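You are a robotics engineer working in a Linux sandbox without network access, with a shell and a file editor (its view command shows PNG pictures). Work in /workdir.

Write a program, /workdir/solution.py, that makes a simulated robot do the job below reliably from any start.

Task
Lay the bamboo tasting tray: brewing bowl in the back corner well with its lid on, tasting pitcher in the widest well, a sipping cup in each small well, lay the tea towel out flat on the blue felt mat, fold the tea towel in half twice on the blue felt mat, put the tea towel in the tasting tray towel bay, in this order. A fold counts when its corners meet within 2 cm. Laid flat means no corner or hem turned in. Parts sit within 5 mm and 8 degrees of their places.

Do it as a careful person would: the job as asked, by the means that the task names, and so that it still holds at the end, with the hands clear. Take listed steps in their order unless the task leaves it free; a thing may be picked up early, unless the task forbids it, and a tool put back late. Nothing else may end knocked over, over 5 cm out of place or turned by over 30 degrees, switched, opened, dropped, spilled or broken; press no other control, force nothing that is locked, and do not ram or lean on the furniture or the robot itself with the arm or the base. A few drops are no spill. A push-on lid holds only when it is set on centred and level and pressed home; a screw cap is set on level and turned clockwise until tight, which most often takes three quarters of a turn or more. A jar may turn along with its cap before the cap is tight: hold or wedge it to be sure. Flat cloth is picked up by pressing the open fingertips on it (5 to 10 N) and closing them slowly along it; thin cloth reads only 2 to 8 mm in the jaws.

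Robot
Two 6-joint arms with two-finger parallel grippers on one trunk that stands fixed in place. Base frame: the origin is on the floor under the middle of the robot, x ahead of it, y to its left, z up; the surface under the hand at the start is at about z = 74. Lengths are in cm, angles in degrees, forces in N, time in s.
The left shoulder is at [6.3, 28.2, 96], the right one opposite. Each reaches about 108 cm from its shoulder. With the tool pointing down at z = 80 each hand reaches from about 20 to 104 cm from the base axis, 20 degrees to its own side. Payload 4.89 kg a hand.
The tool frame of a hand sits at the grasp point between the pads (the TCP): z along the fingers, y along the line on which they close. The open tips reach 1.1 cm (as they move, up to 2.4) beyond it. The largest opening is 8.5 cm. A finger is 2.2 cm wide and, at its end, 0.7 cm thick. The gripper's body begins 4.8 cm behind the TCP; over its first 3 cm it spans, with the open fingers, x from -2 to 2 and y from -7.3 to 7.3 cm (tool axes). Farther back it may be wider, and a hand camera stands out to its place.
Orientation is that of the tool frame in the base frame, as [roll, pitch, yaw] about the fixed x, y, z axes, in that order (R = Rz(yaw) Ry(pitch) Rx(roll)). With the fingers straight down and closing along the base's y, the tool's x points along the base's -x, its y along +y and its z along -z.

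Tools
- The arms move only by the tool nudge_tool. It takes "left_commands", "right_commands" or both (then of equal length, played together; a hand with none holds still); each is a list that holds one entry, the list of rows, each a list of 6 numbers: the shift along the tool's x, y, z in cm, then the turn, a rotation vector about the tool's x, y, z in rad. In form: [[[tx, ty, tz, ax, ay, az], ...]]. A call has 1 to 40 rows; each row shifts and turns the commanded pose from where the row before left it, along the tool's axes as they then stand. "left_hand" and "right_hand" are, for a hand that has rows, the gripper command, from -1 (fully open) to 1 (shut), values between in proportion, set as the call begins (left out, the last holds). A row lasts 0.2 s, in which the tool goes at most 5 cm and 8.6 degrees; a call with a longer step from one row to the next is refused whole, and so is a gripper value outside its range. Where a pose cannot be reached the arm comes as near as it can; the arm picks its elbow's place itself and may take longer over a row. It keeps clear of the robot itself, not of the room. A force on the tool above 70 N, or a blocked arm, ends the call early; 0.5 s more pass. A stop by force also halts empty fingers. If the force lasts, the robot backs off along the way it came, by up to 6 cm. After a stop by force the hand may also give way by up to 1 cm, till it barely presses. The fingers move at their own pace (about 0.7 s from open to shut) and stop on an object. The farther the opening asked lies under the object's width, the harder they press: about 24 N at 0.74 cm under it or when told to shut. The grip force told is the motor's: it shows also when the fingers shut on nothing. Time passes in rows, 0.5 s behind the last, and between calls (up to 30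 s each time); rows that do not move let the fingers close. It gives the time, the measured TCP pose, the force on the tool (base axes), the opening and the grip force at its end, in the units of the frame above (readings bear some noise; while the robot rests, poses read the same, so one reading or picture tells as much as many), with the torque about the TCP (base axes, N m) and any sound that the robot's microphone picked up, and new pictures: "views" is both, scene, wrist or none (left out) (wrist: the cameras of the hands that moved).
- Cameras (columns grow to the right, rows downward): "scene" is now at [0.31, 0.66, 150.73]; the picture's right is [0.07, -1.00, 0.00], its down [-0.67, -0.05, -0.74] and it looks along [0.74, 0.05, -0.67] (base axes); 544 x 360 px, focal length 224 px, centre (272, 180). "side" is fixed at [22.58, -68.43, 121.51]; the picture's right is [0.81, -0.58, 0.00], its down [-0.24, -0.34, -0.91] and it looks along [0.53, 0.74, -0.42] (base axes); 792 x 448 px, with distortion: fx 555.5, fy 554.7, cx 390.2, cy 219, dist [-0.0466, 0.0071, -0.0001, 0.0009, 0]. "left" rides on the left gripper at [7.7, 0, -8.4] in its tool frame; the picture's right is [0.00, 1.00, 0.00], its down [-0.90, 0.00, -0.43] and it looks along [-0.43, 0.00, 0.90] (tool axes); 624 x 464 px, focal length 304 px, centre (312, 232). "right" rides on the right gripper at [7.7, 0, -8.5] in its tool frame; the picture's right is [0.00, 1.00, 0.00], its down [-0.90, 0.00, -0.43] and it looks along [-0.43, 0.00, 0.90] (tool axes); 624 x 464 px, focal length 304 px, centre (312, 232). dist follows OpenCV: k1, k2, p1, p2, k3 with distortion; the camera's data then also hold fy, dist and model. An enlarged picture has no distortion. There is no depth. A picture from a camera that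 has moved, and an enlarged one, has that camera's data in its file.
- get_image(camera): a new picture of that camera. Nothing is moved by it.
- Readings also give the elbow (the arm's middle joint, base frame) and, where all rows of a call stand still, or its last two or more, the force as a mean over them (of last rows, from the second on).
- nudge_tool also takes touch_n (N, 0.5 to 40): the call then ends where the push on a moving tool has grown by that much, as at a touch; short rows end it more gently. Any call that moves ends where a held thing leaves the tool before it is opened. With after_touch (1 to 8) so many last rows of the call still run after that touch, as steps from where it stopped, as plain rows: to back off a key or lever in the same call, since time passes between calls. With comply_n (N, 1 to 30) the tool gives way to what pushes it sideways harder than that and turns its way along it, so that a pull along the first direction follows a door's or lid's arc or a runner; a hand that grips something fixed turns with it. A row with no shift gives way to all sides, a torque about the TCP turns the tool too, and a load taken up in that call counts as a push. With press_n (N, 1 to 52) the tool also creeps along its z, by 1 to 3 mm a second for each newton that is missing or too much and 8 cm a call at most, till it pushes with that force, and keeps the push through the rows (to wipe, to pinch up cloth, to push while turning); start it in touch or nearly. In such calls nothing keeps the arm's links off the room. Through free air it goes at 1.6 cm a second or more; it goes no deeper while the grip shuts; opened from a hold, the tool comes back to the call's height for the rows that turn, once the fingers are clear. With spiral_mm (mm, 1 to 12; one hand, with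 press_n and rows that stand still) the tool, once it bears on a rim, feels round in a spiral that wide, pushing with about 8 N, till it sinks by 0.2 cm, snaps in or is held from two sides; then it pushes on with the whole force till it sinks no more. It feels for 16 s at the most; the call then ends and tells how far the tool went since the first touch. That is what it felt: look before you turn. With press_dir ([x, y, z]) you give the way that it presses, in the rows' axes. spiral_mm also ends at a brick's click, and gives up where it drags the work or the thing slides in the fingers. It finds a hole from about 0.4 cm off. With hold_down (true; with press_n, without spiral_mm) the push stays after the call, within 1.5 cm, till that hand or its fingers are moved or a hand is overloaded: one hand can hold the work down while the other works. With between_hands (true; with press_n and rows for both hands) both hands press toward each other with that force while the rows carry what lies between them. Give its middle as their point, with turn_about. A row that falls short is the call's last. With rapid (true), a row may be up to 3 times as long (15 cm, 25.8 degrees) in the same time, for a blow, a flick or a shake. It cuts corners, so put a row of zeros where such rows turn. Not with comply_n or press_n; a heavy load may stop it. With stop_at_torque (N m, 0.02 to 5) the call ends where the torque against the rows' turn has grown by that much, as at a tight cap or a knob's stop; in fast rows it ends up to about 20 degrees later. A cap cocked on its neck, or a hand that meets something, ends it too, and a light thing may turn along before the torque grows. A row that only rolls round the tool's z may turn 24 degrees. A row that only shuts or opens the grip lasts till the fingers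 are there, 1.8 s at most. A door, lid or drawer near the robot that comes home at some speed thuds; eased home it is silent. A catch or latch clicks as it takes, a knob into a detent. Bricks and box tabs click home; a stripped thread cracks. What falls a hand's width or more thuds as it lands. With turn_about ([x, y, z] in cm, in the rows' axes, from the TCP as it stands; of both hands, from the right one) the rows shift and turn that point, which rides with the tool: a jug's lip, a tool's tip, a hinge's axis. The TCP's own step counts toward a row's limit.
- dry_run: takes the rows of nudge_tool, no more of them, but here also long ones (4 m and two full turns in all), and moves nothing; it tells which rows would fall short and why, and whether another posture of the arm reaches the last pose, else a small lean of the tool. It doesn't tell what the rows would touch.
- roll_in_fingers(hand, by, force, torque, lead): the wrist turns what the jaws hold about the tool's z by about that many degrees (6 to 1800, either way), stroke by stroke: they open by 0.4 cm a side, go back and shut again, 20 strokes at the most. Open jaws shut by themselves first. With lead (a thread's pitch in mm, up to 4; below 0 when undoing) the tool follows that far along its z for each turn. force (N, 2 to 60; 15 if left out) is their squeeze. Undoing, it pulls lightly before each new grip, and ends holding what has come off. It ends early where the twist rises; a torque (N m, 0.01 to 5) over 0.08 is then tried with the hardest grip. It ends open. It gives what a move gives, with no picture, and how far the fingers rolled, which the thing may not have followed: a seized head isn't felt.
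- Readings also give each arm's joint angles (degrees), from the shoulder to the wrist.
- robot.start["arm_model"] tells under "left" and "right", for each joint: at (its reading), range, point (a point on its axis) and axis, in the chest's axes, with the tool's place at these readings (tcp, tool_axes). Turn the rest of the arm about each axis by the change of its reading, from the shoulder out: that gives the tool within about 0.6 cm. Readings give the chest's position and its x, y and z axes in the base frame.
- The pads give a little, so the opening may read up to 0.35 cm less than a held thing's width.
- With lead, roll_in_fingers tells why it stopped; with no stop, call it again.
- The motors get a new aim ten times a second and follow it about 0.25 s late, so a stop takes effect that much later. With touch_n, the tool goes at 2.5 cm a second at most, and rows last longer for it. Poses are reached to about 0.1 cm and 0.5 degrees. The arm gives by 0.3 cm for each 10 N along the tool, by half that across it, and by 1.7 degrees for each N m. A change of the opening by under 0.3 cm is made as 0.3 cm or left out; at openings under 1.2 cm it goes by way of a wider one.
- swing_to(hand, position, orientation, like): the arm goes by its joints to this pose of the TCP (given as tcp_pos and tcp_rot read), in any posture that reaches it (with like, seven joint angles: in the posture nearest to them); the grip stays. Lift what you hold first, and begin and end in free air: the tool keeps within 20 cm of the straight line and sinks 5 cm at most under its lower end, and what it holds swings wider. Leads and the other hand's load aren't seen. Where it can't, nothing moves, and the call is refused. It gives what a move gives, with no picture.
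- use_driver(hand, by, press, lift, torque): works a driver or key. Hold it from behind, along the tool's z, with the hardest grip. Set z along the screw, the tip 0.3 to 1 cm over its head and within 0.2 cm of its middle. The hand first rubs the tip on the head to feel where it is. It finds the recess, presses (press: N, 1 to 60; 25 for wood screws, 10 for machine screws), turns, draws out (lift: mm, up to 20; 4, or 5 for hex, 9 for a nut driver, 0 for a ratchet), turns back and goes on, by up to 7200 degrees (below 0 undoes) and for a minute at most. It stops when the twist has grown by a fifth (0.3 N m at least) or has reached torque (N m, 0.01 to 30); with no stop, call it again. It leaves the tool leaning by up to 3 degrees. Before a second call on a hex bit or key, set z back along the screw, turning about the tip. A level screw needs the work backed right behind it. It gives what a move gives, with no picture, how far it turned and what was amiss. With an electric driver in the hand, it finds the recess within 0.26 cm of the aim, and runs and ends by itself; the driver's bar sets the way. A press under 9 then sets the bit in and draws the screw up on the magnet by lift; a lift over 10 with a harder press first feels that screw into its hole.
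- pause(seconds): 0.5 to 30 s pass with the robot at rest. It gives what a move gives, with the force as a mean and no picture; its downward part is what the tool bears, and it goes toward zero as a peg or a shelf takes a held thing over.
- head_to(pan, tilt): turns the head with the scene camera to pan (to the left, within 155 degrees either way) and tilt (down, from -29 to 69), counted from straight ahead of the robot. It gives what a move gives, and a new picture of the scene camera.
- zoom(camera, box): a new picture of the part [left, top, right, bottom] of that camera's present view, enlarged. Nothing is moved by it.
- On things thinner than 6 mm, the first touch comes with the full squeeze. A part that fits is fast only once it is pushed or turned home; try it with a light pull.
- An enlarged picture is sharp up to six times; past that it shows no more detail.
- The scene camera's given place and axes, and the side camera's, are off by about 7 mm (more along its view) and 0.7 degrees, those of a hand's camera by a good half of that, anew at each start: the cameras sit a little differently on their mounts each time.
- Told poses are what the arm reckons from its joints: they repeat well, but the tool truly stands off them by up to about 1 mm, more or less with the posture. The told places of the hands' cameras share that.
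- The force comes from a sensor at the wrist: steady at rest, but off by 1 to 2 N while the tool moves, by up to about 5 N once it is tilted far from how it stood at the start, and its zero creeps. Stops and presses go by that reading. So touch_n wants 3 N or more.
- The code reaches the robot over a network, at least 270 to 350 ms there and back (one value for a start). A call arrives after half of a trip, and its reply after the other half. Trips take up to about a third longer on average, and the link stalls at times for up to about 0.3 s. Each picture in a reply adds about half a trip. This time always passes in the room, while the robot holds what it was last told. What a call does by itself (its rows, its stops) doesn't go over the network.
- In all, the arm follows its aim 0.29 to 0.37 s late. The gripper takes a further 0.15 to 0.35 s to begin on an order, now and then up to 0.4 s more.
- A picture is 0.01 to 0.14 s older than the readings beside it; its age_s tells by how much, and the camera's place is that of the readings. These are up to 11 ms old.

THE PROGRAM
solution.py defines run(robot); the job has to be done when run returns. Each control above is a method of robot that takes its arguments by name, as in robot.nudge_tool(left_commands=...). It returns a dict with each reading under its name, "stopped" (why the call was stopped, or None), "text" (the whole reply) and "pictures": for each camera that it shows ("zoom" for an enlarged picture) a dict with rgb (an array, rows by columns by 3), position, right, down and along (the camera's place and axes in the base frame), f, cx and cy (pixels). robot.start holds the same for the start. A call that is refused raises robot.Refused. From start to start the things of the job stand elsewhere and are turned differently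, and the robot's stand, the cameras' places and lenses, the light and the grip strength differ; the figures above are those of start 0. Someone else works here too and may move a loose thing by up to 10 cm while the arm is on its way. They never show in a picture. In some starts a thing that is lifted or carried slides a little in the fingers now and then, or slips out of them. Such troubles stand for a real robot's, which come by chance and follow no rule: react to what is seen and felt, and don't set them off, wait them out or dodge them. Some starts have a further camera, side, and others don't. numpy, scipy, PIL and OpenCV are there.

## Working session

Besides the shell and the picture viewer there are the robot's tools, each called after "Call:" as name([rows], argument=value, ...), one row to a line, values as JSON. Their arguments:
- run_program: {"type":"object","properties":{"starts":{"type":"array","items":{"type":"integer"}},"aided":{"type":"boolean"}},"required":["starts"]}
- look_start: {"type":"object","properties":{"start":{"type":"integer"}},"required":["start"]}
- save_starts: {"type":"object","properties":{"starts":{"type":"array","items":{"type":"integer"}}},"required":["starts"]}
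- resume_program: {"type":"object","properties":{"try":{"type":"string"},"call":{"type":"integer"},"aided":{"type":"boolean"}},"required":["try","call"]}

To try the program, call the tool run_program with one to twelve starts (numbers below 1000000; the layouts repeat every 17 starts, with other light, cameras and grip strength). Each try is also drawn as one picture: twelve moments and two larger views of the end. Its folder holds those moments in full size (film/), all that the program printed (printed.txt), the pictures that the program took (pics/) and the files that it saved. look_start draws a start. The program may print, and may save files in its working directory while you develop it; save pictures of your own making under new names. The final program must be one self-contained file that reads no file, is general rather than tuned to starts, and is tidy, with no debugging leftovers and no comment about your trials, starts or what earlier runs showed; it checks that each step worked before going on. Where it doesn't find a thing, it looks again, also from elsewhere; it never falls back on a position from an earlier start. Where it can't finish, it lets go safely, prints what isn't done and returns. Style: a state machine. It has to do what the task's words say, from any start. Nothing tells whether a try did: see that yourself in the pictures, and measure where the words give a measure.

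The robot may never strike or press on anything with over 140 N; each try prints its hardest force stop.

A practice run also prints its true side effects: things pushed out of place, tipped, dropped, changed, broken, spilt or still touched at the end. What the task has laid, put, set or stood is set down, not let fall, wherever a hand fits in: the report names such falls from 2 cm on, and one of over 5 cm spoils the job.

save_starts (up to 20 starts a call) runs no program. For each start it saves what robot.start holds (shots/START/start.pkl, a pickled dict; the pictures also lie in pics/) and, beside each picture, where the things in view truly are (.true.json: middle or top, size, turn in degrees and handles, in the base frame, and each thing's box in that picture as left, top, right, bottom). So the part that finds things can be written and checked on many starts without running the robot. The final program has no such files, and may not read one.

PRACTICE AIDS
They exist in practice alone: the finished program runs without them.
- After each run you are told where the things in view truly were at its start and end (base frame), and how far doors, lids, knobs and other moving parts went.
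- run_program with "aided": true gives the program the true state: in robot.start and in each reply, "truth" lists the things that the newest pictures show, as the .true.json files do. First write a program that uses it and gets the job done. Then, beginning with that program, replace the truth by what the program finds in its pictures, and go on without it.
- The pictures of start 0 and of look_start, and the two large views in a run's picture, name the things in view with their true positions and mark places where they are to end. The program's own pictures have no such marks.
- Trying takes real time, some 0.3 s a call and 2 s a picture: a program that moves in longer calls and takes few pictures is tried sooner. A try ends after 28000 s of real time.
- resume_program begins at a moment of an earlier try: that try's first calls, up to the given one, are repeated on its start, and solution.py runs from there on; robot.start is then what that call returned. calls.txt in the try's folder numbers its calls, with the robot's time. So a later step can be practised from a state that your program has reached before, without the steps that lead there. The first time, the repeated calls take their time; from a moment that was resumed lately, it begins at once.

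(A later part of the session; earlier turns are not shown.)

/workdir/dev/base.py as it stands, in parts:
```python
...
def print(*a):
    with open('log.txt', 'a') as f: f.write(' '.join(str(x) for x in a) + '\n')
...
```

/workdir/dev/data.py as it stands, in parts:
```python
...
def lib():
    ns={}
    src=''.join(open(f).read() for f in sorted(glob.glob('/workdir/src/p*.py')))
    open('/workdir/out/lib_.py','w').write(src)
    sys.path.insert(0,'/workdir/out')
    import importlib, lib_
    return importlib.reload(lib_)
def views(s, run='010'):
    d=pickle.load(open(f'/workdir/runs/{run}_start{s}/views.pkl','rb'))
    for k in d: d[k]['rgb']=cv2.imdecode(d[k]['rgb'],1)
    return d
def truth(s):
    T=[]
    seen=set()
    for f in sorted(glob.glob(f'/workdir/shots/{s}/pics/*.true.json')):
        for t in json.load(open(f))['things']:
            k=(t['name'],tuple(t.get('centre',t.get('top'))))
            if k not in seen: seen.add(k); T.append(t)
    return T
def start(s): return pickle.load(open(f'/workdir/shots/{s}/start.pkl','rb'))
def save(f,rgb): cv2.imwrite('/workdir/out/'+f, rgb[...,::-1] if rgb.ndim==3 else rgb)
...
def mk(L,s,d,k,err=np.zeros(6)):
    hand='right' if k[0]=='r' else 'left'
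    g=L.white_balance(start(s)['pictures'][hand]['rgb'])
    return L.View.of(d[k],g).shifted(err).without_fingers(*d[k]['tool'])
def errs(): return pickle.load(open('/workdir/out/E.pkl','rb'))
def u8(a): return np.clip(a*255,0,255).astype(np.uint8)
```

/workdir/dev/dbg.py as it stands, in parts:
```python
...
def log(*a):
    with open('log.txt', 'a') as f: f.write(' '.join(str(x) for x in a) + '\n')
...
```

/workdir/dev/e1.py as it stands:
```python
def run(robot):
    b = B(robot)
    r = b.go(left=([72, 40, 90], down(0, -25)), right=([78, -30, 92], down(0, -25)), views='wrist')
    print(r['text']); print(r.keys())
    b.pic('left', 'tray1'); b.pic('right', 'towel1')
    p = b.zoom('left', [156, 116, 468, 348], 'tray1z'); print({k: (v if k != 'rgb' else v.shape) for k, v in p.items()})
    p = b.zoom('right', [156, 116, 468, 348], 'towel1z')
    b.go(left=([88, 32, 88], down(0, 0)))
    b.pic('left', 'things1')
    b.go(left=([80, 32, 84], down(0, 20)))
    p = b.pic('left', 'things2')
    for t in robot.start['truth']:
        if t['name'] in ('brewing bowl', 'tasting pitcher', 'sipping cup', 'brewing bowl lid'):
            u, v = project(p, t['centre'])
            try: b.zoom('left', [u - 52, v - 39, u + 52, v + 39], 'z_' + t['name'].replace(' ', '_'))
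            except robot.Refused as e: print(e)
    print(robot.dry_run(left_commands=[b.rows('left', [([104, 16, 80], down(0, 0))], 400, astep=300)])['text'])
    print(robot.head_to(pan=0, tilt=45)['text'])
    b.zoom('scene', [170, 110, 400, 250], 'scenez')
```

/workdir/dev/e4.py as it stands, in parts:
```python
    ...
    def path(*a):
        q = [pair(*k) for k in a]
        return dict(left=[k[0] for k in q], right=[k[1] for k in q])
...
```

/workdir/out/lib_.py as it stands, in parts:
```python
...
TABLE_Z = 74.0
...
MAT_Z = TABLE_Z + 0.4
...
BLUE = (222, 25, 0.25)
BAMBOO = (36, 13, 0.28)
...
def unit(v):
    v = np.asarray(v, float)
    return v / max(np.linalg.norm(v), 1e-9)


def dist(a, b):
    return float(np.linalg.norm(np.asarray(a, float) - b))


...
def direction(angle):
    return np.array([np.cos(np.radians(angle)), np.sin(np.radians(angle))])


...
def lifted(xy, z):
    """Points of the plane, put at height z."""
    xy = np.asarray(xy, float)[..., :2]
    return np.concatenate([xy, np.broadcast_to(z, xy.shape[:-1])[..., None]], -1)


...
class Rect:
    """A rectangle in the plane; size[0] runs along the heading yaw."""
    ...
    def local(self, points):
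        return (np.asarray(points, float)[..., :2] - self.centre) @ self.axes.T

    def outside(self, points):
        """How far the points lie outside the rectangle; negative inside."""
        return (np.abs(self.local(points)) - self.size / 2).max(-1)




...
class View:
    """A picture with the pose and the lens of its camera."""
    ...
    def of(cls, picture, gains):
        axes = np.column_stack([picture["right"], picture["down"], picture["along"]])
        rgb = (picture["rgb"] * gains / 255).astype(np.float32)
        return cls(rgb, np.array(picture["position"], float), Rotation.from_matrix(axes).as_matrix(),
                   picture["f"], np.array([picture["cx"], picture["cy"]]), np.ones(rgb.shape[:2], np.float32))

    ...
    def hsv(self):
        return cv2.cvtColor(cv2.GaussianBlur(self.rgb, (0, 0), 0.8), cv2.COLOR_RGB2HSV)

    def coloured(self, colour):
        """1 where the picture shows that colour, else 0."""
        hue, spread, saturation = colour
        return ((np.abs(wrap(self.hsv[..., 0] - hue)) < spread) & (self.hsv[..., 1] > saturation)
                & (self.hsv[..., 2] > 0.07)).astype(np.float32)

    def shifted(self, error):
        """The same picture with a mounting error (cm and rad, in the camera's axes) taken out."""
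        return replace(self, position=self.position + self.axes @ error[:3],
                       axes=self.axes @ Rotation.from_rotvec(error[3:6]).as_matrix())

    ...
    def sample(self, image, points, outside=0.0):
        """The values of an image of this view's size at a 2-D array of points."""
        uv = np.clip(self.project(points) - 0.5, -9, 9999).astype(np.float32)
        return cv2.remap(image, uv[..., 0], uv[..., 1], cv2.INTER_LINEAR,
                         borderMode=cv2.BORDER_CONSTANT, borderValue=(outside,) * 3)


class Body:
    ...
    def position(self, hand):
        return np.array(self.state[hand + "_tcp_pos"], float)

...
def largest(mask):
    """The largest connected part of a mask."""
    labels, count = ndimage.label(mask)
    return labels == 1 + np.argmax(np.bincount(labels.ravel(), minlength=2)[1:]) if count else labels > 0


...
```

View /workdir/out/m.png

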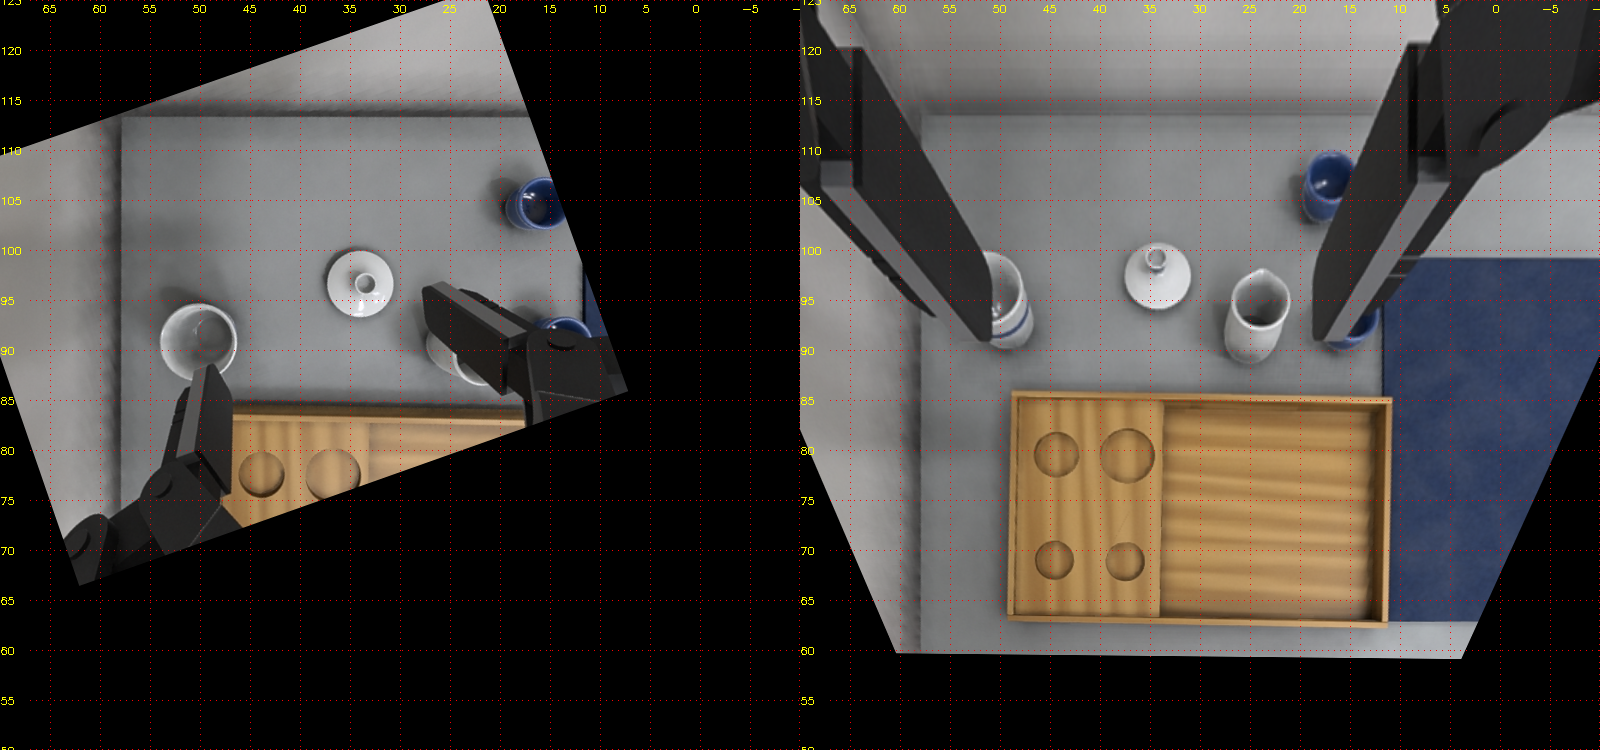

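```bash
cd /workdir && cat > /tmp/a.py <<'E'
import sys,time,json; sys.path.insert(0,'/workdir/dev')
from data import *
L=lib(); E=errs(); ims=[]
a,b=np.meshgrid(np.arange(90,30,-.1),np.arange(80,40,-.1),indexing='ij')
for s in (3,11):
    v=L.View.of(start(s)['pictures']['left'],1).shifted(E[s,'l']); im=u8(v.sample(v.rgb,L.lifted(np.stack([a,b],-1),0.0)))
    for y in range(40,80,2): cv2.putText(im,str(y),((80-y)*10-8,12),0,.3,(255,255,0),1); im[20::6,min(399,(80-y)*10)]=(255,0,0)
    ims.append(im)
j=json.load(open('/workdir/runs/002_start0/pics/015_zoom.json')); j['rgb']=cv2.imread('/workdir/runs/002_start0/pics/015_zoom.png')[...,::-1]
v=L.View.of(j,1).shifted(E[0,'l'])
c=np.array([96.8,34.3]); r=L.unit(c-v.position[:2]); n=np.array([-r[1],r[0]])
u,z=np.meshgrid(np.arange(-4,4,.01),np.arange(78,72,-.01))
im=u8(v.sample(v.rgb,L.lifted(c+u[...,None]*n,z)))
for k in range(-4,5): im[::6,min(799,(k+4)*100)]=(255,0,0)
for k in range(12): im[k*50,::6]=(255,0,0); cv2.putText(im,str(78-k/2),(0,k*50),0,.4,(255,255,0),1)
ims.append(im)
save('m.png',np.hstack(ims))
E
python3 /tmp/a.py
```

```text
(no output)
```

View /workdir/out/m.png

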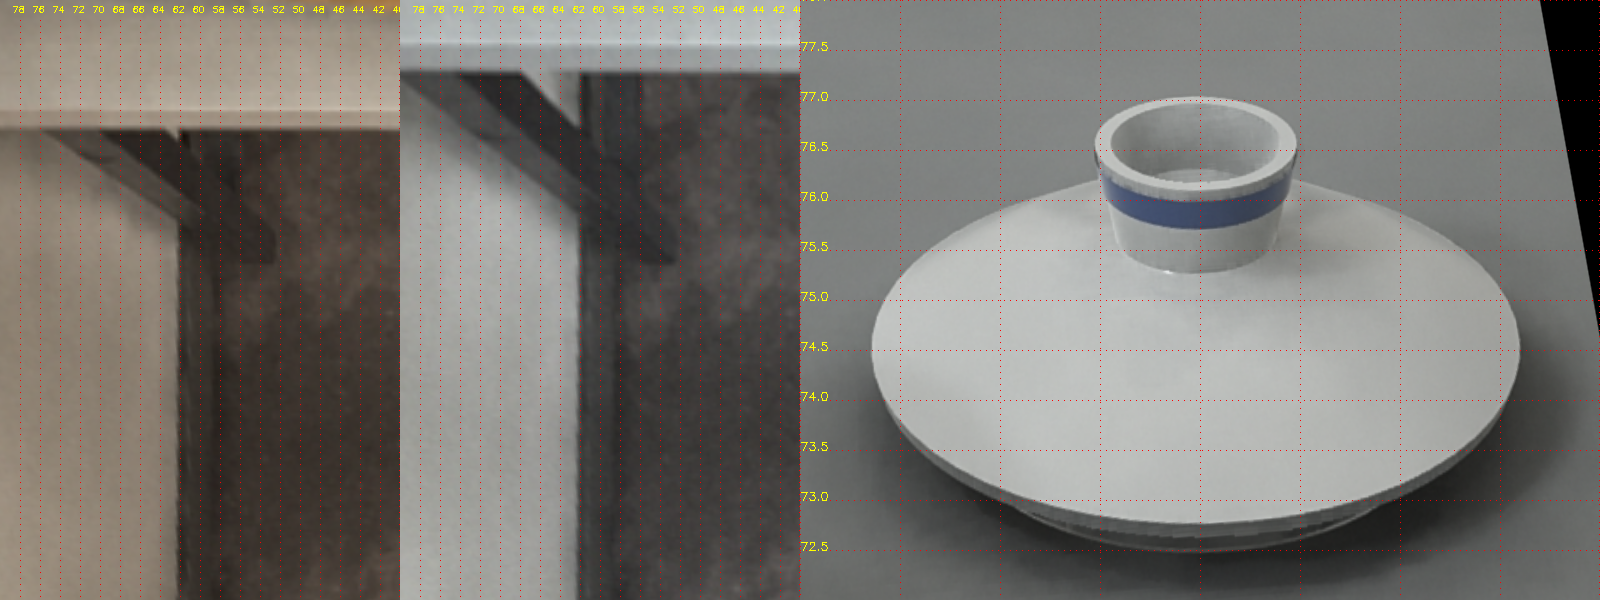

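```bash
cd /workdir
cat > src/p3_tray.py <<'E'
# ---------------------------------------------------------------- the tray and the tea things

@dataclass(frozen=True)
class Kind:
    """A round tea thing: its circular edges as (radius, height), and where the pads take it."""
    name: str
    count: int
    radius: float
    height: float
    edges: tuple
    grip_width: float
    bite: float
    blue: bool = False


BOWL = Kind("brewing bowl", 1, 3.2, 4.8, ((3.18, 4.8), (2.93, 4.8)), 6.35, 2.0)
LID = Kind("lid", 1, 3.25, 2.56, ((3.23, 0.52), (1.0, 2.56), (0.78, 2.56)), 2.0, 0.82)
PITCHER = Kind("tasting pitcher", 1, 2.6, 4.8, ((2.48, 4.8), (2.2, 4.8)), 5.0, 2.2)
CUP = Kind("sipping cup", 2, 2.4, 2.75, ((2.38, 2.65), (2.03, 2.7)), 4.75, 1.7, blue=True)
KINDS = (BOWL, LID, PITCHER, CUP)

TRAY_SIZE = np.array([21.6, 35.6])
TRAY_WALL = 0.6
RIM_Z, DECK_Z, WELL_Z, BAY_Z = TABLE_Z + 2.2, TABLE_Z + 1.8, TABLE_Z + 1.4, TABLE_Z + 0.6
DECK_EDGE = 3.5
# The wells in the tray's axes, in the order in which they are filled, with their radii.
WELLS = ((BOWL, (5.0, 13.5), 2.15), (PITCHER, (5.0, 6.8), 2.6), (CUP, (-5.0, 13.5), 1.85), (CUP, (-5.0, 6.8), 1.85))


@dataclass
class Thing:
    kind: Kind
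    foot: np.ndarray
    score: float = 1.0

    @property
    def top(self):
        return self.foot[2] + self.kind.height

    def clearance(self, points):
        return float(np.maximum(np.linalg.norm(points[:, :2] - self.foot[:2], axis=1) - self.kind.radius,
                                points[:, 2] - self.top).min())


class Patch:
    """A horizontal grid onto which pictures are laid; its first index runs along x."""

    def __init__(self, centre, half, step):
        self.step = step
        count = 2 * np.round(np.broadcast_to(half, 2) / step).astype(int) + 1
        self.low = np.asarray(centre, float)[:2] - step * (count // 2)
        self.points = self.place(np.moveaxis(np.indices(count), 0, -1))

    def place(self, index):
        return self.low + self.step * np.asarray(index, float)

    def read(self, field, points):
        index = np.moveaxis((points - self.low) / self.step, -1, 0)
        return ndimage.map_coordinates(field, index, order=1)

    def seen(self, view, image, z):
        return view.sample(image, lifted(self.points, z))

    def edges(self, views, z):
        """Edges at height z, summed over the views: their doubled angles as complex numbers, and the views' count."""
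        field, count = 0, 0
        for view in views:
            image = cv2.GaussianBlur(np.log(self.seen(view, view.rgb, z) + 0.1), (0, 0), 0.07 / self.step)
            slope = (cv2.Sobel(image, -1, 0, 1) + 1j * cv2.Sobel(image, -1, 1, 0)) / (8 * self.step)
            clear = cv2.erode(self.seen(view, view.clear, z), np.ones((7, 7)))
            field = field + clear * (slope ** 2).mean(-1) / ((np.abs(slope) ** 2).mean(-1) + 0.3 ** 2)
            count = count + clear
        return field, count

    def ring_fit(self, edges, radius):
        """For every centre, how well the edges follow a circle of that radius, from -1 to 1."""
        offset = Patch((0, 0), radius + 2 * self.step, self.step).points @ (1, 1j)
        ring = np.maximum(1 - np.abs(np.abs(offset) - radius) / self.step, 0)
        ring /= ring.sum()
        spokes = ring * np.exp(2j * np.angle(offset))
        field, count = edges
        fit, seen = (cv2.filter2D(a.astype(np.float32), -1, b, borderType=cv2.BORDER_CONSTANT) for a, b in (
            (np.dstack([field.real, field.imag]), None), (count, ring))) if False else (None, None)
        return fit, seen
E
python3 - <<'E'
s=open('/workdir/src/p3_tray.py').read()
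a=s.index('        fit, seen = (cv2.filter2D')
s=s[:a]+'''        fit = correlate(field.real, spokes.real) + correlate(field.imag, spokes.imag)
        return fit / np.maximum(correlate(count, ring), 0.7)

    def peak(self, field):
        """The place of a field's highest value, between the grid's points."""
        index = np.array(np.unravel_index(np.argmax(field), field.shape))
        around = np.pad(field, 1, mode="edge")[index[0]:index[0] + 3, index[1]:index[1] + 3]
        lines = np.array([around[:, 1], around[1]])
        return self.place(index + (lines[:, 2] - lines[:, 0]) / (2 * lines @ (-1, 2, -1) + 1e-6))


def correlate(field, kernel):
    return cv2.filter2D(field.astype(np.float32), -1, kernel, borderType=cv2.BORDER_CONSTANT)


def likeness(patch, views, kind, foot_z):
    """For every place of the patch, how much the pictures look like that thing standing there."""
    edges = {height: patch.edges(views, foot_z + height) for _, height in kind.edges}
    weights = np.sqrt([radius for radius, _ in kind.edges])
    fit = np.average([patch.ring_fit(edges[height], radius) for radius, height in kind.edges], 0, weights)
    radius, height = kind.edges[0]
    right, count = 0, 0
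    for view in views:
        colour = view.coloured(BLUE) if kind.blue else (view.hsv[..., 1] < 0.22).astype(np.float32)
        right = right + patch.seen(view, colour * view.clear, foot_z + height)
        count = count + patch.seen(view, view.clear, foot_z + height)
    disc = (np.linalg.norm(Patch((0, 0), radius, patch.step).points, axis=-1) < radius).astype(np.float32)
    return fit * np.clip(correlate(right, disc) / (0.6 * correlate(count, disc) + 1), 0, 1)


def locate(views, kind, foot, reach):
    """The best match for a thing of this kind within reach of a place."""
    patch = Patch(foot, reach + kind.radius + 0.5, 0.06)
    field = likeness(patch, views, kind, foot[2]) * (np.abs(patch.points - foot[:2]).max(-1) <= reach)
    return Thing(kind, lifted(patch.peak(field), foot[2]), float(field.max()))


def find_things(views, area, tray, mat):
    """The tea things that stand upright in an area, on the table, the mat or the tray."""
    patch = Patch(area.centre, area.size / 2, 0.12)
    inside = tray.outside(patch.points)
    on_deck = tray.local(patch.points)[..., 1] > DECK_EDGE
    floors = {TABLE_Z: inside > 1, WELL_Z: (inside < 0) & on_deck, BAY_Z: (inside < 0) & ~on_deck}
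    matches = []
    for kind in KINDS:
        lid_on = {WELL_Z + LID_SEAT: floors[WELL_Z]} if kind is LID else {}
        for z, where in {**floors, **lid_on}.items():
            field = likeness(patch, views, kind, z) * where
            tops = np.argwhere((field > 0.2) & (field == ndimage.maximum_filter(field, 25)))
            for xy in patch.place(tops):
                height = MAT_Z if z == TABLE_Z and mat.outside(xy) < 0 else z
                matches.append(locate(views, kind, lifted(xy, height), 0.5))
    things = []
    for match in sorted(matches, key=lambda thing: -thing.score):
        if (match.score > LEAST_SCORE and sum(thing.kind is match.kind for thing in things) < match.kind.count
                and all(dist(thing.foot[:2], match.foot[:2]) > 4.2 or stacked(thing, match) for thing in things)):
            things.append(match)
    return things


def stacked(first, second):
    return {first.kind, second.kind} == {BOWL, LID} and abs(first.foot[2] - second.foot[2]) > LID_SEAT - 1


def tray_edges():
    """Points on the tray's edges in its own axes, with the edges' normals, by height."""
    def outline(half):
        along = np.linspace(-0.95, 0.95, 24)
        return [(point * half, normal) for side in (-1, 1) for t in along
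                for point, normal in ((np.array([side, t]), 0.0), (np.array([t, side]), 90.0))]

    deck = [(np.add(centre, radius * direction(angle)), angle)
            for _, centre, radius in WELLS for angle in range(0, 360, 15)]
    deck += [(np.array([x, DECK_EDGE]), 90.0) for x in np.linspace(-9, 9, 24)]
    return {RIM_Z: outline(TRAY_SIZE / 2) + outline(TRAY_SIZE / 2 - TRAY_WALL), DECK_Z: deck}


def rough_place(views, colour, z, area):
    """The rectangle round the largest stretch of a colour in an area."""
    patch = Patch(area.centre, area.size / 2, 0.4)
    votes = sum(patch.seen(view, view.coloured(colour) * view.clear, z) for view in views)
    count = sum(patch.seen(view, view.clear, z) for view in views)
    mask = largest(ndimage.binary_opening(votes > 0.5 * count + 0.01, iterations=2))
    return Rect.around(patch.points[mask]) if mask.sum() * patch.step ** 2 > 150 else None


def fit_tray(views, guess, reach):
    """The tray's pose that suits the pictures' edges best near a guess, and how well it does."""
    patch = Patch(guess.centre, 21 + reach, 0.08)
    layers = [(patch.edges(views, z), np.array([point for point, _ in model]) @ (1, 1j),
               np.radians([normal for _, normal in model])) for z, model in tray_edges().items()]

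    def fit(poses):
        spin = np.exp(1j * np.radians(poses[:, 2:]))
        total = seen = 0
        for (field, count), points, normals in layers:
            at = points * spin + (poses[:, :2] @ (1, 1j))[:, None]
            index = np.round((np.dstack([at.real, at.imag]) - patch.low) / patch.step).astype(int)
            index = tuple(np.clip(index, 0, len(field) - 1).transpose(2, 0, 1))
            total = total + (field[index] * np.exp(-2j * normals) / spin ** 2).real.sum(1)
            seen = seen + count[index].sum(1)
        return total / np.maximum(seen, 150)

    best = np.r_[guess.centre, guess.yaw]
    for span, steps in ((reach, round(reach / 0.14)), (0.2, 5)):
        line = np.linspace(-span, span, 2 * steps + 1)
        poses = best + np.array(list(product(line, line, 3 * line)))
        scores = np.concatenate([fit(part) for part in np.array_split(poses, 1 + len(poses) // 2000)])
        best = poses[np.argmax(scores)]
    return Rect(best[:2], best[2], TRAY_SIZE), scores.max()


def find_tray(views, area):
    """The tray, with the deck at the end that its second axis points to."""
    rough = rough_place(views, BAMBOO, RIM_Z, area)
    if rough is None:
        return None
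    yaw = rough.yaw + (90 if rough.size[0] > rough.size[1] else 0)
    tray, score = max((fit_tray(views, Rect(rough.centre, yaw + flip, TRAY_SIZE), 1.4) for flip in (0, 180)),
                      key=lambda result: result[1])
    return tray if score > LEAST_SCORE else None


'''
s=s.replace('DECK_EDGE = 3.5\n','DECK_EDGE = 3.5\nLID_SEAT = 4.4\nLEAST_SCORE = 0.3\n')
open('/workdir/src/p3_tray.py','w').write(s)
E
cat > /tmp/a.py <<'E'
import sys,time,json; sys.path.insert(0,'/workdir/dev')
from data import *
L=lib(); E=errs(); np.set_printoptions(precision=2,suppress=True,linewidth=200)
K={'brewing bowl':L.BOWL,'brewing bowl lid':L.LID,'tasting pitcher':L.PITCHER,'sipping cup':L.CUP}
acc={}
for s in S:
    d=views(s); T=truth(s)
    vs=[mk(L,s,d,k,E[s,'l']) for k in ('obj0','obj1','obj2','obj3','obj4')]
    for t in T:
        if t['name'] in K:
            k=K[t['name']]; th=L.locate(vs,k,L.lifted(np.array(t['centre']),74.),1.0)
            print(s,k.name,th.foot[:2]-t['centre'][:2],round(th.score,2),[round(L.locate([v],k,th.foot,1.).score,2) for v in vs])
            p=L.Patch(th.foot,4.5,0.06)
            for i,(r,h) in enumerate(k.edges):
                sc=[[p.ring_fit(e,r+dr)[75,75] for dr in np.arange(-.15,.16,.05)] for e in [p.edges(vs,74+h+dh) for dh in np.arange(-.2,.21,.1)]]
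                acc[k.name,i]=acc.get((k.name,i),0)+np.array(sc)/len(S)/k.count
for k,v in acc.items():
    i=np.unravel_index(v.argmax(),v.shape); print(k,'dh',-.2+.1*i[0],'dr',-.15+.05*i[1],v.max(),v[2,3])
E
time python3 /tmp/a.py
```

```text
0 brewing bowl [-0.02 -0.01] 0.79 [0.79, 0.0, 0.0, 0.21, 0.82]
0 tasting pitcher [-0.11 -0.04] 0.88 [0.88, 0.85, 0.89, 0.92, 0.06]
0 sipping cup [-0.15 -0.05] 0.85 [0.64, 0.89, 0.83, 0.87, 0.0]
0 sipping cup [-0.09 -0.04] 0.84 [0.82, 0.83, 0.89, 0.9, 0.81]
0 lid [-0.06 -0.02] 0.79 [0.84, 0.84, 0.56, 0.85, 0.87]
1 brewing bowl [ 0.05 -0.04] 0.77 [0.78, 0.01, 0.0, 0.18, 0.81]
1 tasting pitcher [-0.03 -0.05] 0.82 [0.84, 0.81, 0.9, 0.87, 0.25]
1 sipping cup [0.03 0.05] 0.83 [0.42, 0.89, 0.79, 0.86, 0.0]
1 sipping cup [-0.11 -0.  ] 0.83 [0.8, 0.84, 0.88, 0.89, 0.49]
1 lid [0.06 0.01] 0.79 [0.81, 0.83, 0.32, 0.83, 0.88]
3 brewing bowl [-0.12 -0.03] 0.77 [0.78, 0.04, 0.0, 0.21, 0.79]
3 tasting pitcher [-0.14 -0.  ] 0.85 [0.85, 0.84, 0.9, 0.88, 0.0]
3 sipping cup [-0.14  0.09] 0.83 [0.62, 0.87, 0.82, 0.86, -0.0]
3 sipping cup [-0.21  0.13] 0.82 [0.55, 0.75, 0.08, 0.87, 0.0]
3 lid [-0.03  0.1 ] 0.8 [0.83, 0.85, 0.17, 0.85, 0.86]
10 brewing bowl [ 0.12 -0.08] 0.77 [0.8, 0.49, 0.0, 0.53, 0.8]
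10 tasting pitcher [-0.12 -0.1 ] 0.88 [0.86, 0.85, 0.89, 0.91, 0.0]
10 sipping cup [-0.09 -0.06] 0.85 [0.45, 0.9, 0.83, 0.88, 0.0]
10 sipping cup [-0.12 -0.21] 0.81 [0.79, 0.82, 0.71, 0.88, 0.81]
10 lid [-0.   -0.08] 0.79 [0.8, 0.77, 0.3, 0.83, 0.85]
11 brewing bowl [0.11 0.12] 0.72 [0.74, 0.82, 0.0, 0.76, 0.79]
11 tasting pitcher [-0.15  0.  ] 0.78 [0.77, 0.76, 0.85, 0.83, 0.05]
11 sipping cup [-0.18 -0.04] 0.83 [0.41, 0.87, 0.84, 0.86, 0.0]
11 sipping cup [-0.23 -0.03] 0.82 [0.74, 0.84, 0.0, 0.87, 0.0]
11 lid [-0.05  0.01] 0.8 [0.82, 0.84, 0.32, 0.83, 0.84]
12 brewing bowl [ 0.15 -0.02] 0.73 [0.77, 0.7, 0.0, 0.71, 0.82]
12 tasting pitcher [ 0.   -0.13] 0.86 [0.87, 0.84, 0.9, 0.8, 0.04]
12 sipping cup [-0.07 -0.11] 0.84 [0.47, 0.88, 0.84, 0.86, 0.0]
12 sipping cup [-0.05 -0.08] 0.88 [0.0, 0.87, 0.0, 0.89, 0.0]
12 lid [ 0.1  -0.04] 0.77 [0.82, 0.83, 0.66, 0.84, 0.87]
('brewing bowl', 0) dh 0.0 dr 2.7755575615628914e-17 0.8718746 0.8718746
('brewing bowl', 1) dh 0.2 dr 0.15000000000000005 0.83046955 0.64586955
('tasting pitcher', 0) dh 0.0 dr 0.05000000000000002 0.8213066 0.8118204
('tasting pitcher', 1) dh 0.0 dr 2.7755575615628914e-17 0.88501424 0.88501424
('sipping cup', 0) dh -0.2 dr -0.15 0.8048558 0.7836556
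('sipping cup', 1) dh -0.1 dr 2.7755575615628914e-17 0.9060825 0.8989708
('lid', 0) dh 0.2 dr 2.7755575615628914e-17 0.9592589 0.8757739
('lid', 1) dh 0.0 dr -0.15 0.8035952 0.6324138
('lid', 2) dh 0.0 dr 0.05000000000000002 0.82121134 0.8075317
real	0m29.644s
user	0m29.526s
sys	0m0.196s
```

```bash
cd /workdir && python3 - <<'E'
s=open('/workdir/src/p3_tray.py').read()
old=s[s.index('            image = cv2.GaussianBlur(np.log'):s.index('            count = count + clear\n')]
new='''            image = cv2.GaussianBlur(self.seen(view, view.rgb, z), (0, 0), 0.06 / self.step)
            slope = (cv2.Sobel(image, -1, 0, 1) + 1j * cv2.Sobel(image, -1, 1, 0)) / (8 * self.step)
            strongest = cv2.dilate((np.abs(slope) ** 2).mean(-1), np.ones((2 * round(0.12 / self.step) + 1,) * 2))
            faint = 0.25 * (image.mean(-1) + 0.1)
            clear = cv2.erode(self.seen(view, view.clear, z), np.ones((7, 7)))
            field = field + clear * (slope ** 2).mean(-1) / (strongest + faint ** 2)
'''
s=s.replace(old,new)
open('/workdir/src/p3_tray.py','w').write(s)
E
sed -i 's/\[round(L.locate(\[v\],k,th.foot,1.).score,2) for v in vs\]/[(q.foot-th.foot)[:2] for q in [L.locate([v],k,th.foot,1.) for v in vs] if q.score>.5]/' /tmp/a.py; time python3 /tmp/a.py | sed 's/array//g'
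```

```text
0 brewing bowl [-0.03 -0.01] 0.51 [([0.01, 0.02]), ([-0.04, -0.05])]
0 tasting pitcher [-0.11 -0.04] 0.58 [([-0.01,  0.  ]), ([0.04, 0.04]), ([ 0.01, -0.01]), ([-0.06, -0.01])]
0 sipping cup [-0.14 -0.07] 0.47 [([-0.01,  0.02]), ([-0.  , -0.07])]
0 sipping cup [-0.08 -0.02] 0.53 [([-0.01,  0.05]), ([ 0.01, -0.01]), ([ 0.05, -0.02]), ([-0.07, -0.03])]
0 lid [-0.02 -0.05] 0.38 [([ 0.06, -0.03]), ([0.11, 0.16]), ([-0.12,  0.09]), ([-0.12, -0.08])]
1 brewing bowl [ 0.04 -0.04] 0.48 [([0.04, 0.01]), ([-0.08, -0.01])]
1 tasting pitcher [-0.03 -0.05] 0.51 [([ 0.05, -0.02]), ([0.06, 0.05]), ([-0.04, -0.04]), ([-0.06,  0.02])]
1 sipping cup [0.04 0.06] 0.41 [([-0.02,  0.  ])]
1 sipping cup [-0.11  0.  ] 0.51 [([0.07, 0.03]), ([0.02, 0.01]), ([ 0.01, -0.07]), ([-0.07,  0.02])]
1 lid [-0.   -0.01] 0.39 [([ 0.2 , -0.06]), ([0.2 , 0.12]), ([-0.02,  0.08]), ([-0.04, -0.04])]
3 brewing bowl [-0.11 -0.01] 0.54 [([0.01, 0.02]), ([-0.03, -0.04])]
3 tasting pitcher [-0.13  0.  ] 0.58 [([-0.06,  0.  ]), ([0.04, 0.05]), ([ 0.02, -0.02]), ([-0.  , -0.02])]
3 sipping cup [-0.17  0.03] 0.48 [([0.04, 0.08]), ([ 0.05, -0.05])]
3 sipping cup [-0.2   0.12] 0.56 [([0.03, 0.01]), ([-0.01, -0.01])]
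3 lid [-0.06  0.08] 0.42 [([ 0.08, -0.02]), ([0.17, 0.14]), ([-0.01,  0.09]), ([-0.07, -0.06])]
10 brewing bowl [-0.07 -0.17] 0.53 [([ 0.02, -0.01]), ([-0.05, -0.03])]
10 tasting pitcher [-0.11 -0.1 ] 0.64 [([-0.02, -0.03]), ([0.01, 0.01]), ([0.01, 0.  ]), ([-0.01,  0.02])]
10 sipping cup [-0.13 -0.11] 0.57 [([-0.01,  0.03]), ([ 0.01, -0.03]), ([-0.03, -0.02])]
10 sipping cup [-0.13 -0.22] 0.58 [([-0.01,  0.  ]), ([-0.01,  0.02]), ([0.06, 0.02]), ([-0.  ,  0.01]), ([-0.06, -0.1 ])]
10 lid [ 0.   -0.07] 0.48 [([ 0.06, -0.08]), ([0.1 , 0.11]), ([-0.04,  0.07]), ([-0.1 , -0.09])]
11 brewing bowl [-0.08  0.  ] 0.47 [([ 0.09, -0.02]), ([-0.  ,  0.04]), ([-0.06, -0.05])]
11 tasting pitcher [-0.13 -0.01] 0.55 [([-0.06,  0.04]), ([0.03, 0.02]), ([ 0.05, -0.04]), ([-0.03, -0.01])]
11 sipping cup [-0.2  -0.08] 0.53 [([-0.  ,  0.03]), ([ 0.04, -0.04]), ([-0.07, -0.01])]
11 sipping cup [-0.23 -0.07] 0.56 [([-0.02,  0.06]), ([ 0.02, -0.02]), ([-0.  , -0.01])]
11 lid [-0.04 -0.01] 0.43 [([ 0.02, -0.01]), ([0.09, 0.05]), ([-0.08,  0.09]), ([-0.14, -0.06])]
12 brewing bowl [ 0.04 -0.13] 0.43 [([ 0.02, -0.04]), ([-0.09, -0.02])]
12 tasting pitcher [ 0.01 -0.13] 0.56 [([-0.06, -0.01]), ([0.06, 0.05]), ([ 0.02, -0.04]), ([-0.  ,  0.01])]
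12 sipping cup [-0.1  -0.16] 0.47 [([0.05, 0.08]), ([ 0.03, -0.04])]
12 sipping cup [-0.06 -0.08] 0.57 [([0.01, 0.  ]), ([-0.05, -0.04])]
12 lid [ 0.13 -0.07] 0.37 [([ 0.04, -0.06]), ([0.16, 0.18]), ([-0.06,  0.11]), ([-0.15, -0.04])]
('brewing bowl', 0) dh 0.0 dr 0.05000000000000002 0.68764067 0.67250866
('brewing bowl', 1) dh 0.2 dr 0.1 0.5190983 0.32397392
('tasting pitcher', 0) dh 0.0 dr 0.05000000000000002 0.5878235 0.52993697
('tasting pitcher', 1) dh 0.0 dr 2.7755575615628914e-17 0.6195171 0.6195171
('sipping cup', 0) dh 0.0 dr -0.04999999999999999 0.47077292 0.46480787
('sipping cup', 1) dh 0.0 dr 0.05000000000000002 0.6216232 0.5913188
('lid', 0) dh 0.2 dr 2.7755575615628914e-17 0.69947696 0.45416322
('lid', 1) dh 0.0 dr -0.15 0.4943952 0.30890915
('lid', 2) dh 0.0 dr 0.05000000000000002 0.51019627 0.46308175
real	0m25.984s
user	0m25.976s
sys	0m0.153s
```

```bash
cd /workdir && sed -i 's/((3.18, 4.8), (2.93, 4.8))/((3.2, 4.8), (2.97, 4.8))/; s/((3.23, 0.52), (1.0, 2.56), (0.78, 2.56))/((3.23, 0.72), (1.02, 2.58), (0.82, 2.58))/; s/3.25, 2.56, /3.25, 2.58, /; s/((2.48, 4.8), (2.2, 4.8))/((2.51, 4.8), (2.2, 4.8))/; s/((2.38, 2.65), (2.03, 2.7))/((2.36, 2.65), (2.06, 2.7))/; s/LEAST_SCORE = 0.3/LEAST_SCORE = 0.1/; s/field > 0.2)/field > 0.17)/' src/p3_tray.py && cat > /tmp/b.py <<'E'
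import sys,time,json; sys.path.insert(0,'/workdir/dev')
from data import *
L=lib(); E=errs(); np.set_printoptions(precision=2,suppress=True,linewidth=200)
mat=L.Rect(np.array([81,-5.5]),0,np.array([36,35.])); area=L.Rect(np.array([86,27.]),0,np.array([56,64.]))
orig=L.locate
for s in S:
    d=views(s); T=truth(s); tt=[t for t in T if 'bamboo tast' in t['name']][0]
    vs=[mk(L,s,d,k,E[s,'l']) for k in ('tray0','obj3','obj4')]
    t=time.time(); tray=L.find_tray(vs,area); print(s,tray.centre-tt['centre'][:2],round(tray.yaw-tt['yaw']-90,2),[round(L.fit_tray(vs,L.Rect(tray.centre,tray.yaw+f,tray.size),.5)[1],2) for f in (0,180)],round(time.time()-t,1))
    M=[]
    def loc(*a): r=orig(*a); M.append(r); return r
    L.locate=loc
    t=time.time(); th=L.find_things(vs,area,tray,mat); print('  ',round(time.time()-t,1),[(q.kind.name[-4:],round(q.score,2)) for q in th],'|',len(M),[(q.kind.name[-4:],q.foot,round(q.score,2)) for q in sorted(M,key=lambda q:-q.score)[5:9]])
E
python3 /tmp/b.py | sed 's/array//g'
```

```text
0 [-0.08  0.01] -0.1 [np.float64(0.61), np.float64(0.49)] 1.5
   6.0 [(' cup', 0.56), ('cher', 0.55), ('lid', 0.55), ('bowl', 0.51), (' cup', 0.46)] | 14 [(' cup', ([91.26, 16.09, 74.  ]), 0.46), ('cher', ([92.76, 17.8 , 74.  ]), 0.22), ('lid', ([91.43, 50.21, 74.  ]), 0.22), ('lid', ([92.47, 17.08, 74.  ]), 0.21)]
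1 [-0.02  0.01] -0.03 [np.float64(0.66), np.float64(0.48)] 1.4
   6.0 [('lid', 0.56), ('bowl', 0.54), ('cher', 0.53), (' cup', 0.53), (' cup', 0.46)] | 14 [('cher', ([94.11, 47.81, 74.  ]), 0.43), ('lid', ([93.38, 50.15, 74.  ]), 0.22), (' cup', ([96.75, 10.88, 74.4 ]), 0.21), ('cher', ([91.11, 17.99, 74.  ]), 0.19)]
3 [-0.03  0.09] 0.07 [np.float64(0.64), np.float64(0.47)] 1.4
   6.0 [(' cup', 0.62), ('cher', 0.59), ('lid', 0.54), ('bowl', 0.53), (' cup', 0.51)] | 20 [('cher', ([94.17, 48.76, 74.  ]), 0.44), ('bowl', ([103.36,   9.89,  74.  ]), 0.26), ('bowl', ([92.97, 16.65, 74.  ]), 0.26), ('lid', ([93.68, 50.83, 74.  ]), 0.23)]
10 [-0.04 -0.08] -0.46 [np.float64(0.72), np.float64(0.52)] 1.5
   6.5 [(' cup', 0.6), (' cup', 0.58), ('lid', 0.57), ('cher', 0.57), ('bowl', 0.51)] | 22 [('cher', ([94.55, 44.82, 74.  ]), 0.42), (' cup', ([96.73, 10.74, 74.4 ]), 0.24), ('lid', ([90.72, 17.68, 74.  ]), 0.23), ('bowl', ([89.23, 24.8 , 74.  ]), 0.22)]
11 [-0.04 -0.  ] -0.04 [np.float64(0.69), np.float64(0.5)] 1.5
   6.4 [(' cup', 0.62), ('lid', 0.57), (' cup', 0.57), ('cher', 0.57), ('bowl', 0.47)] | 19 [('cher', ([98.1 , 43.54, 74.  ]), 0.32), ('bowl', ([101.71,  11.85,  74.  ]), 0.24), ('bowl', ([91.85, 16.42, 74.  ]), 0.24), (' cup', ([96.64, 10.92, 74.4 ]), 0.22)]
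12 [-0.02  0.  ] -0.18 [np.float64(0.62), np.float64(0.5)] 1.4
   6.2 [(' cup', 0.62), ('cher', 0.54), ('lid', 0.5), (' cup', 0.48), ('bowl', 0.42)] | 18 [('cher', ([97.52, 44.66, 74.  ]), 0.37), ('bowl', ([92.37, 16.56, 74.  ]), 0.24), ('bowl', ([101.63,   8.17,  74.  ]), 0.22), ('lid', ([91.71, 16.52, 74.  ]), 0.22)]
```

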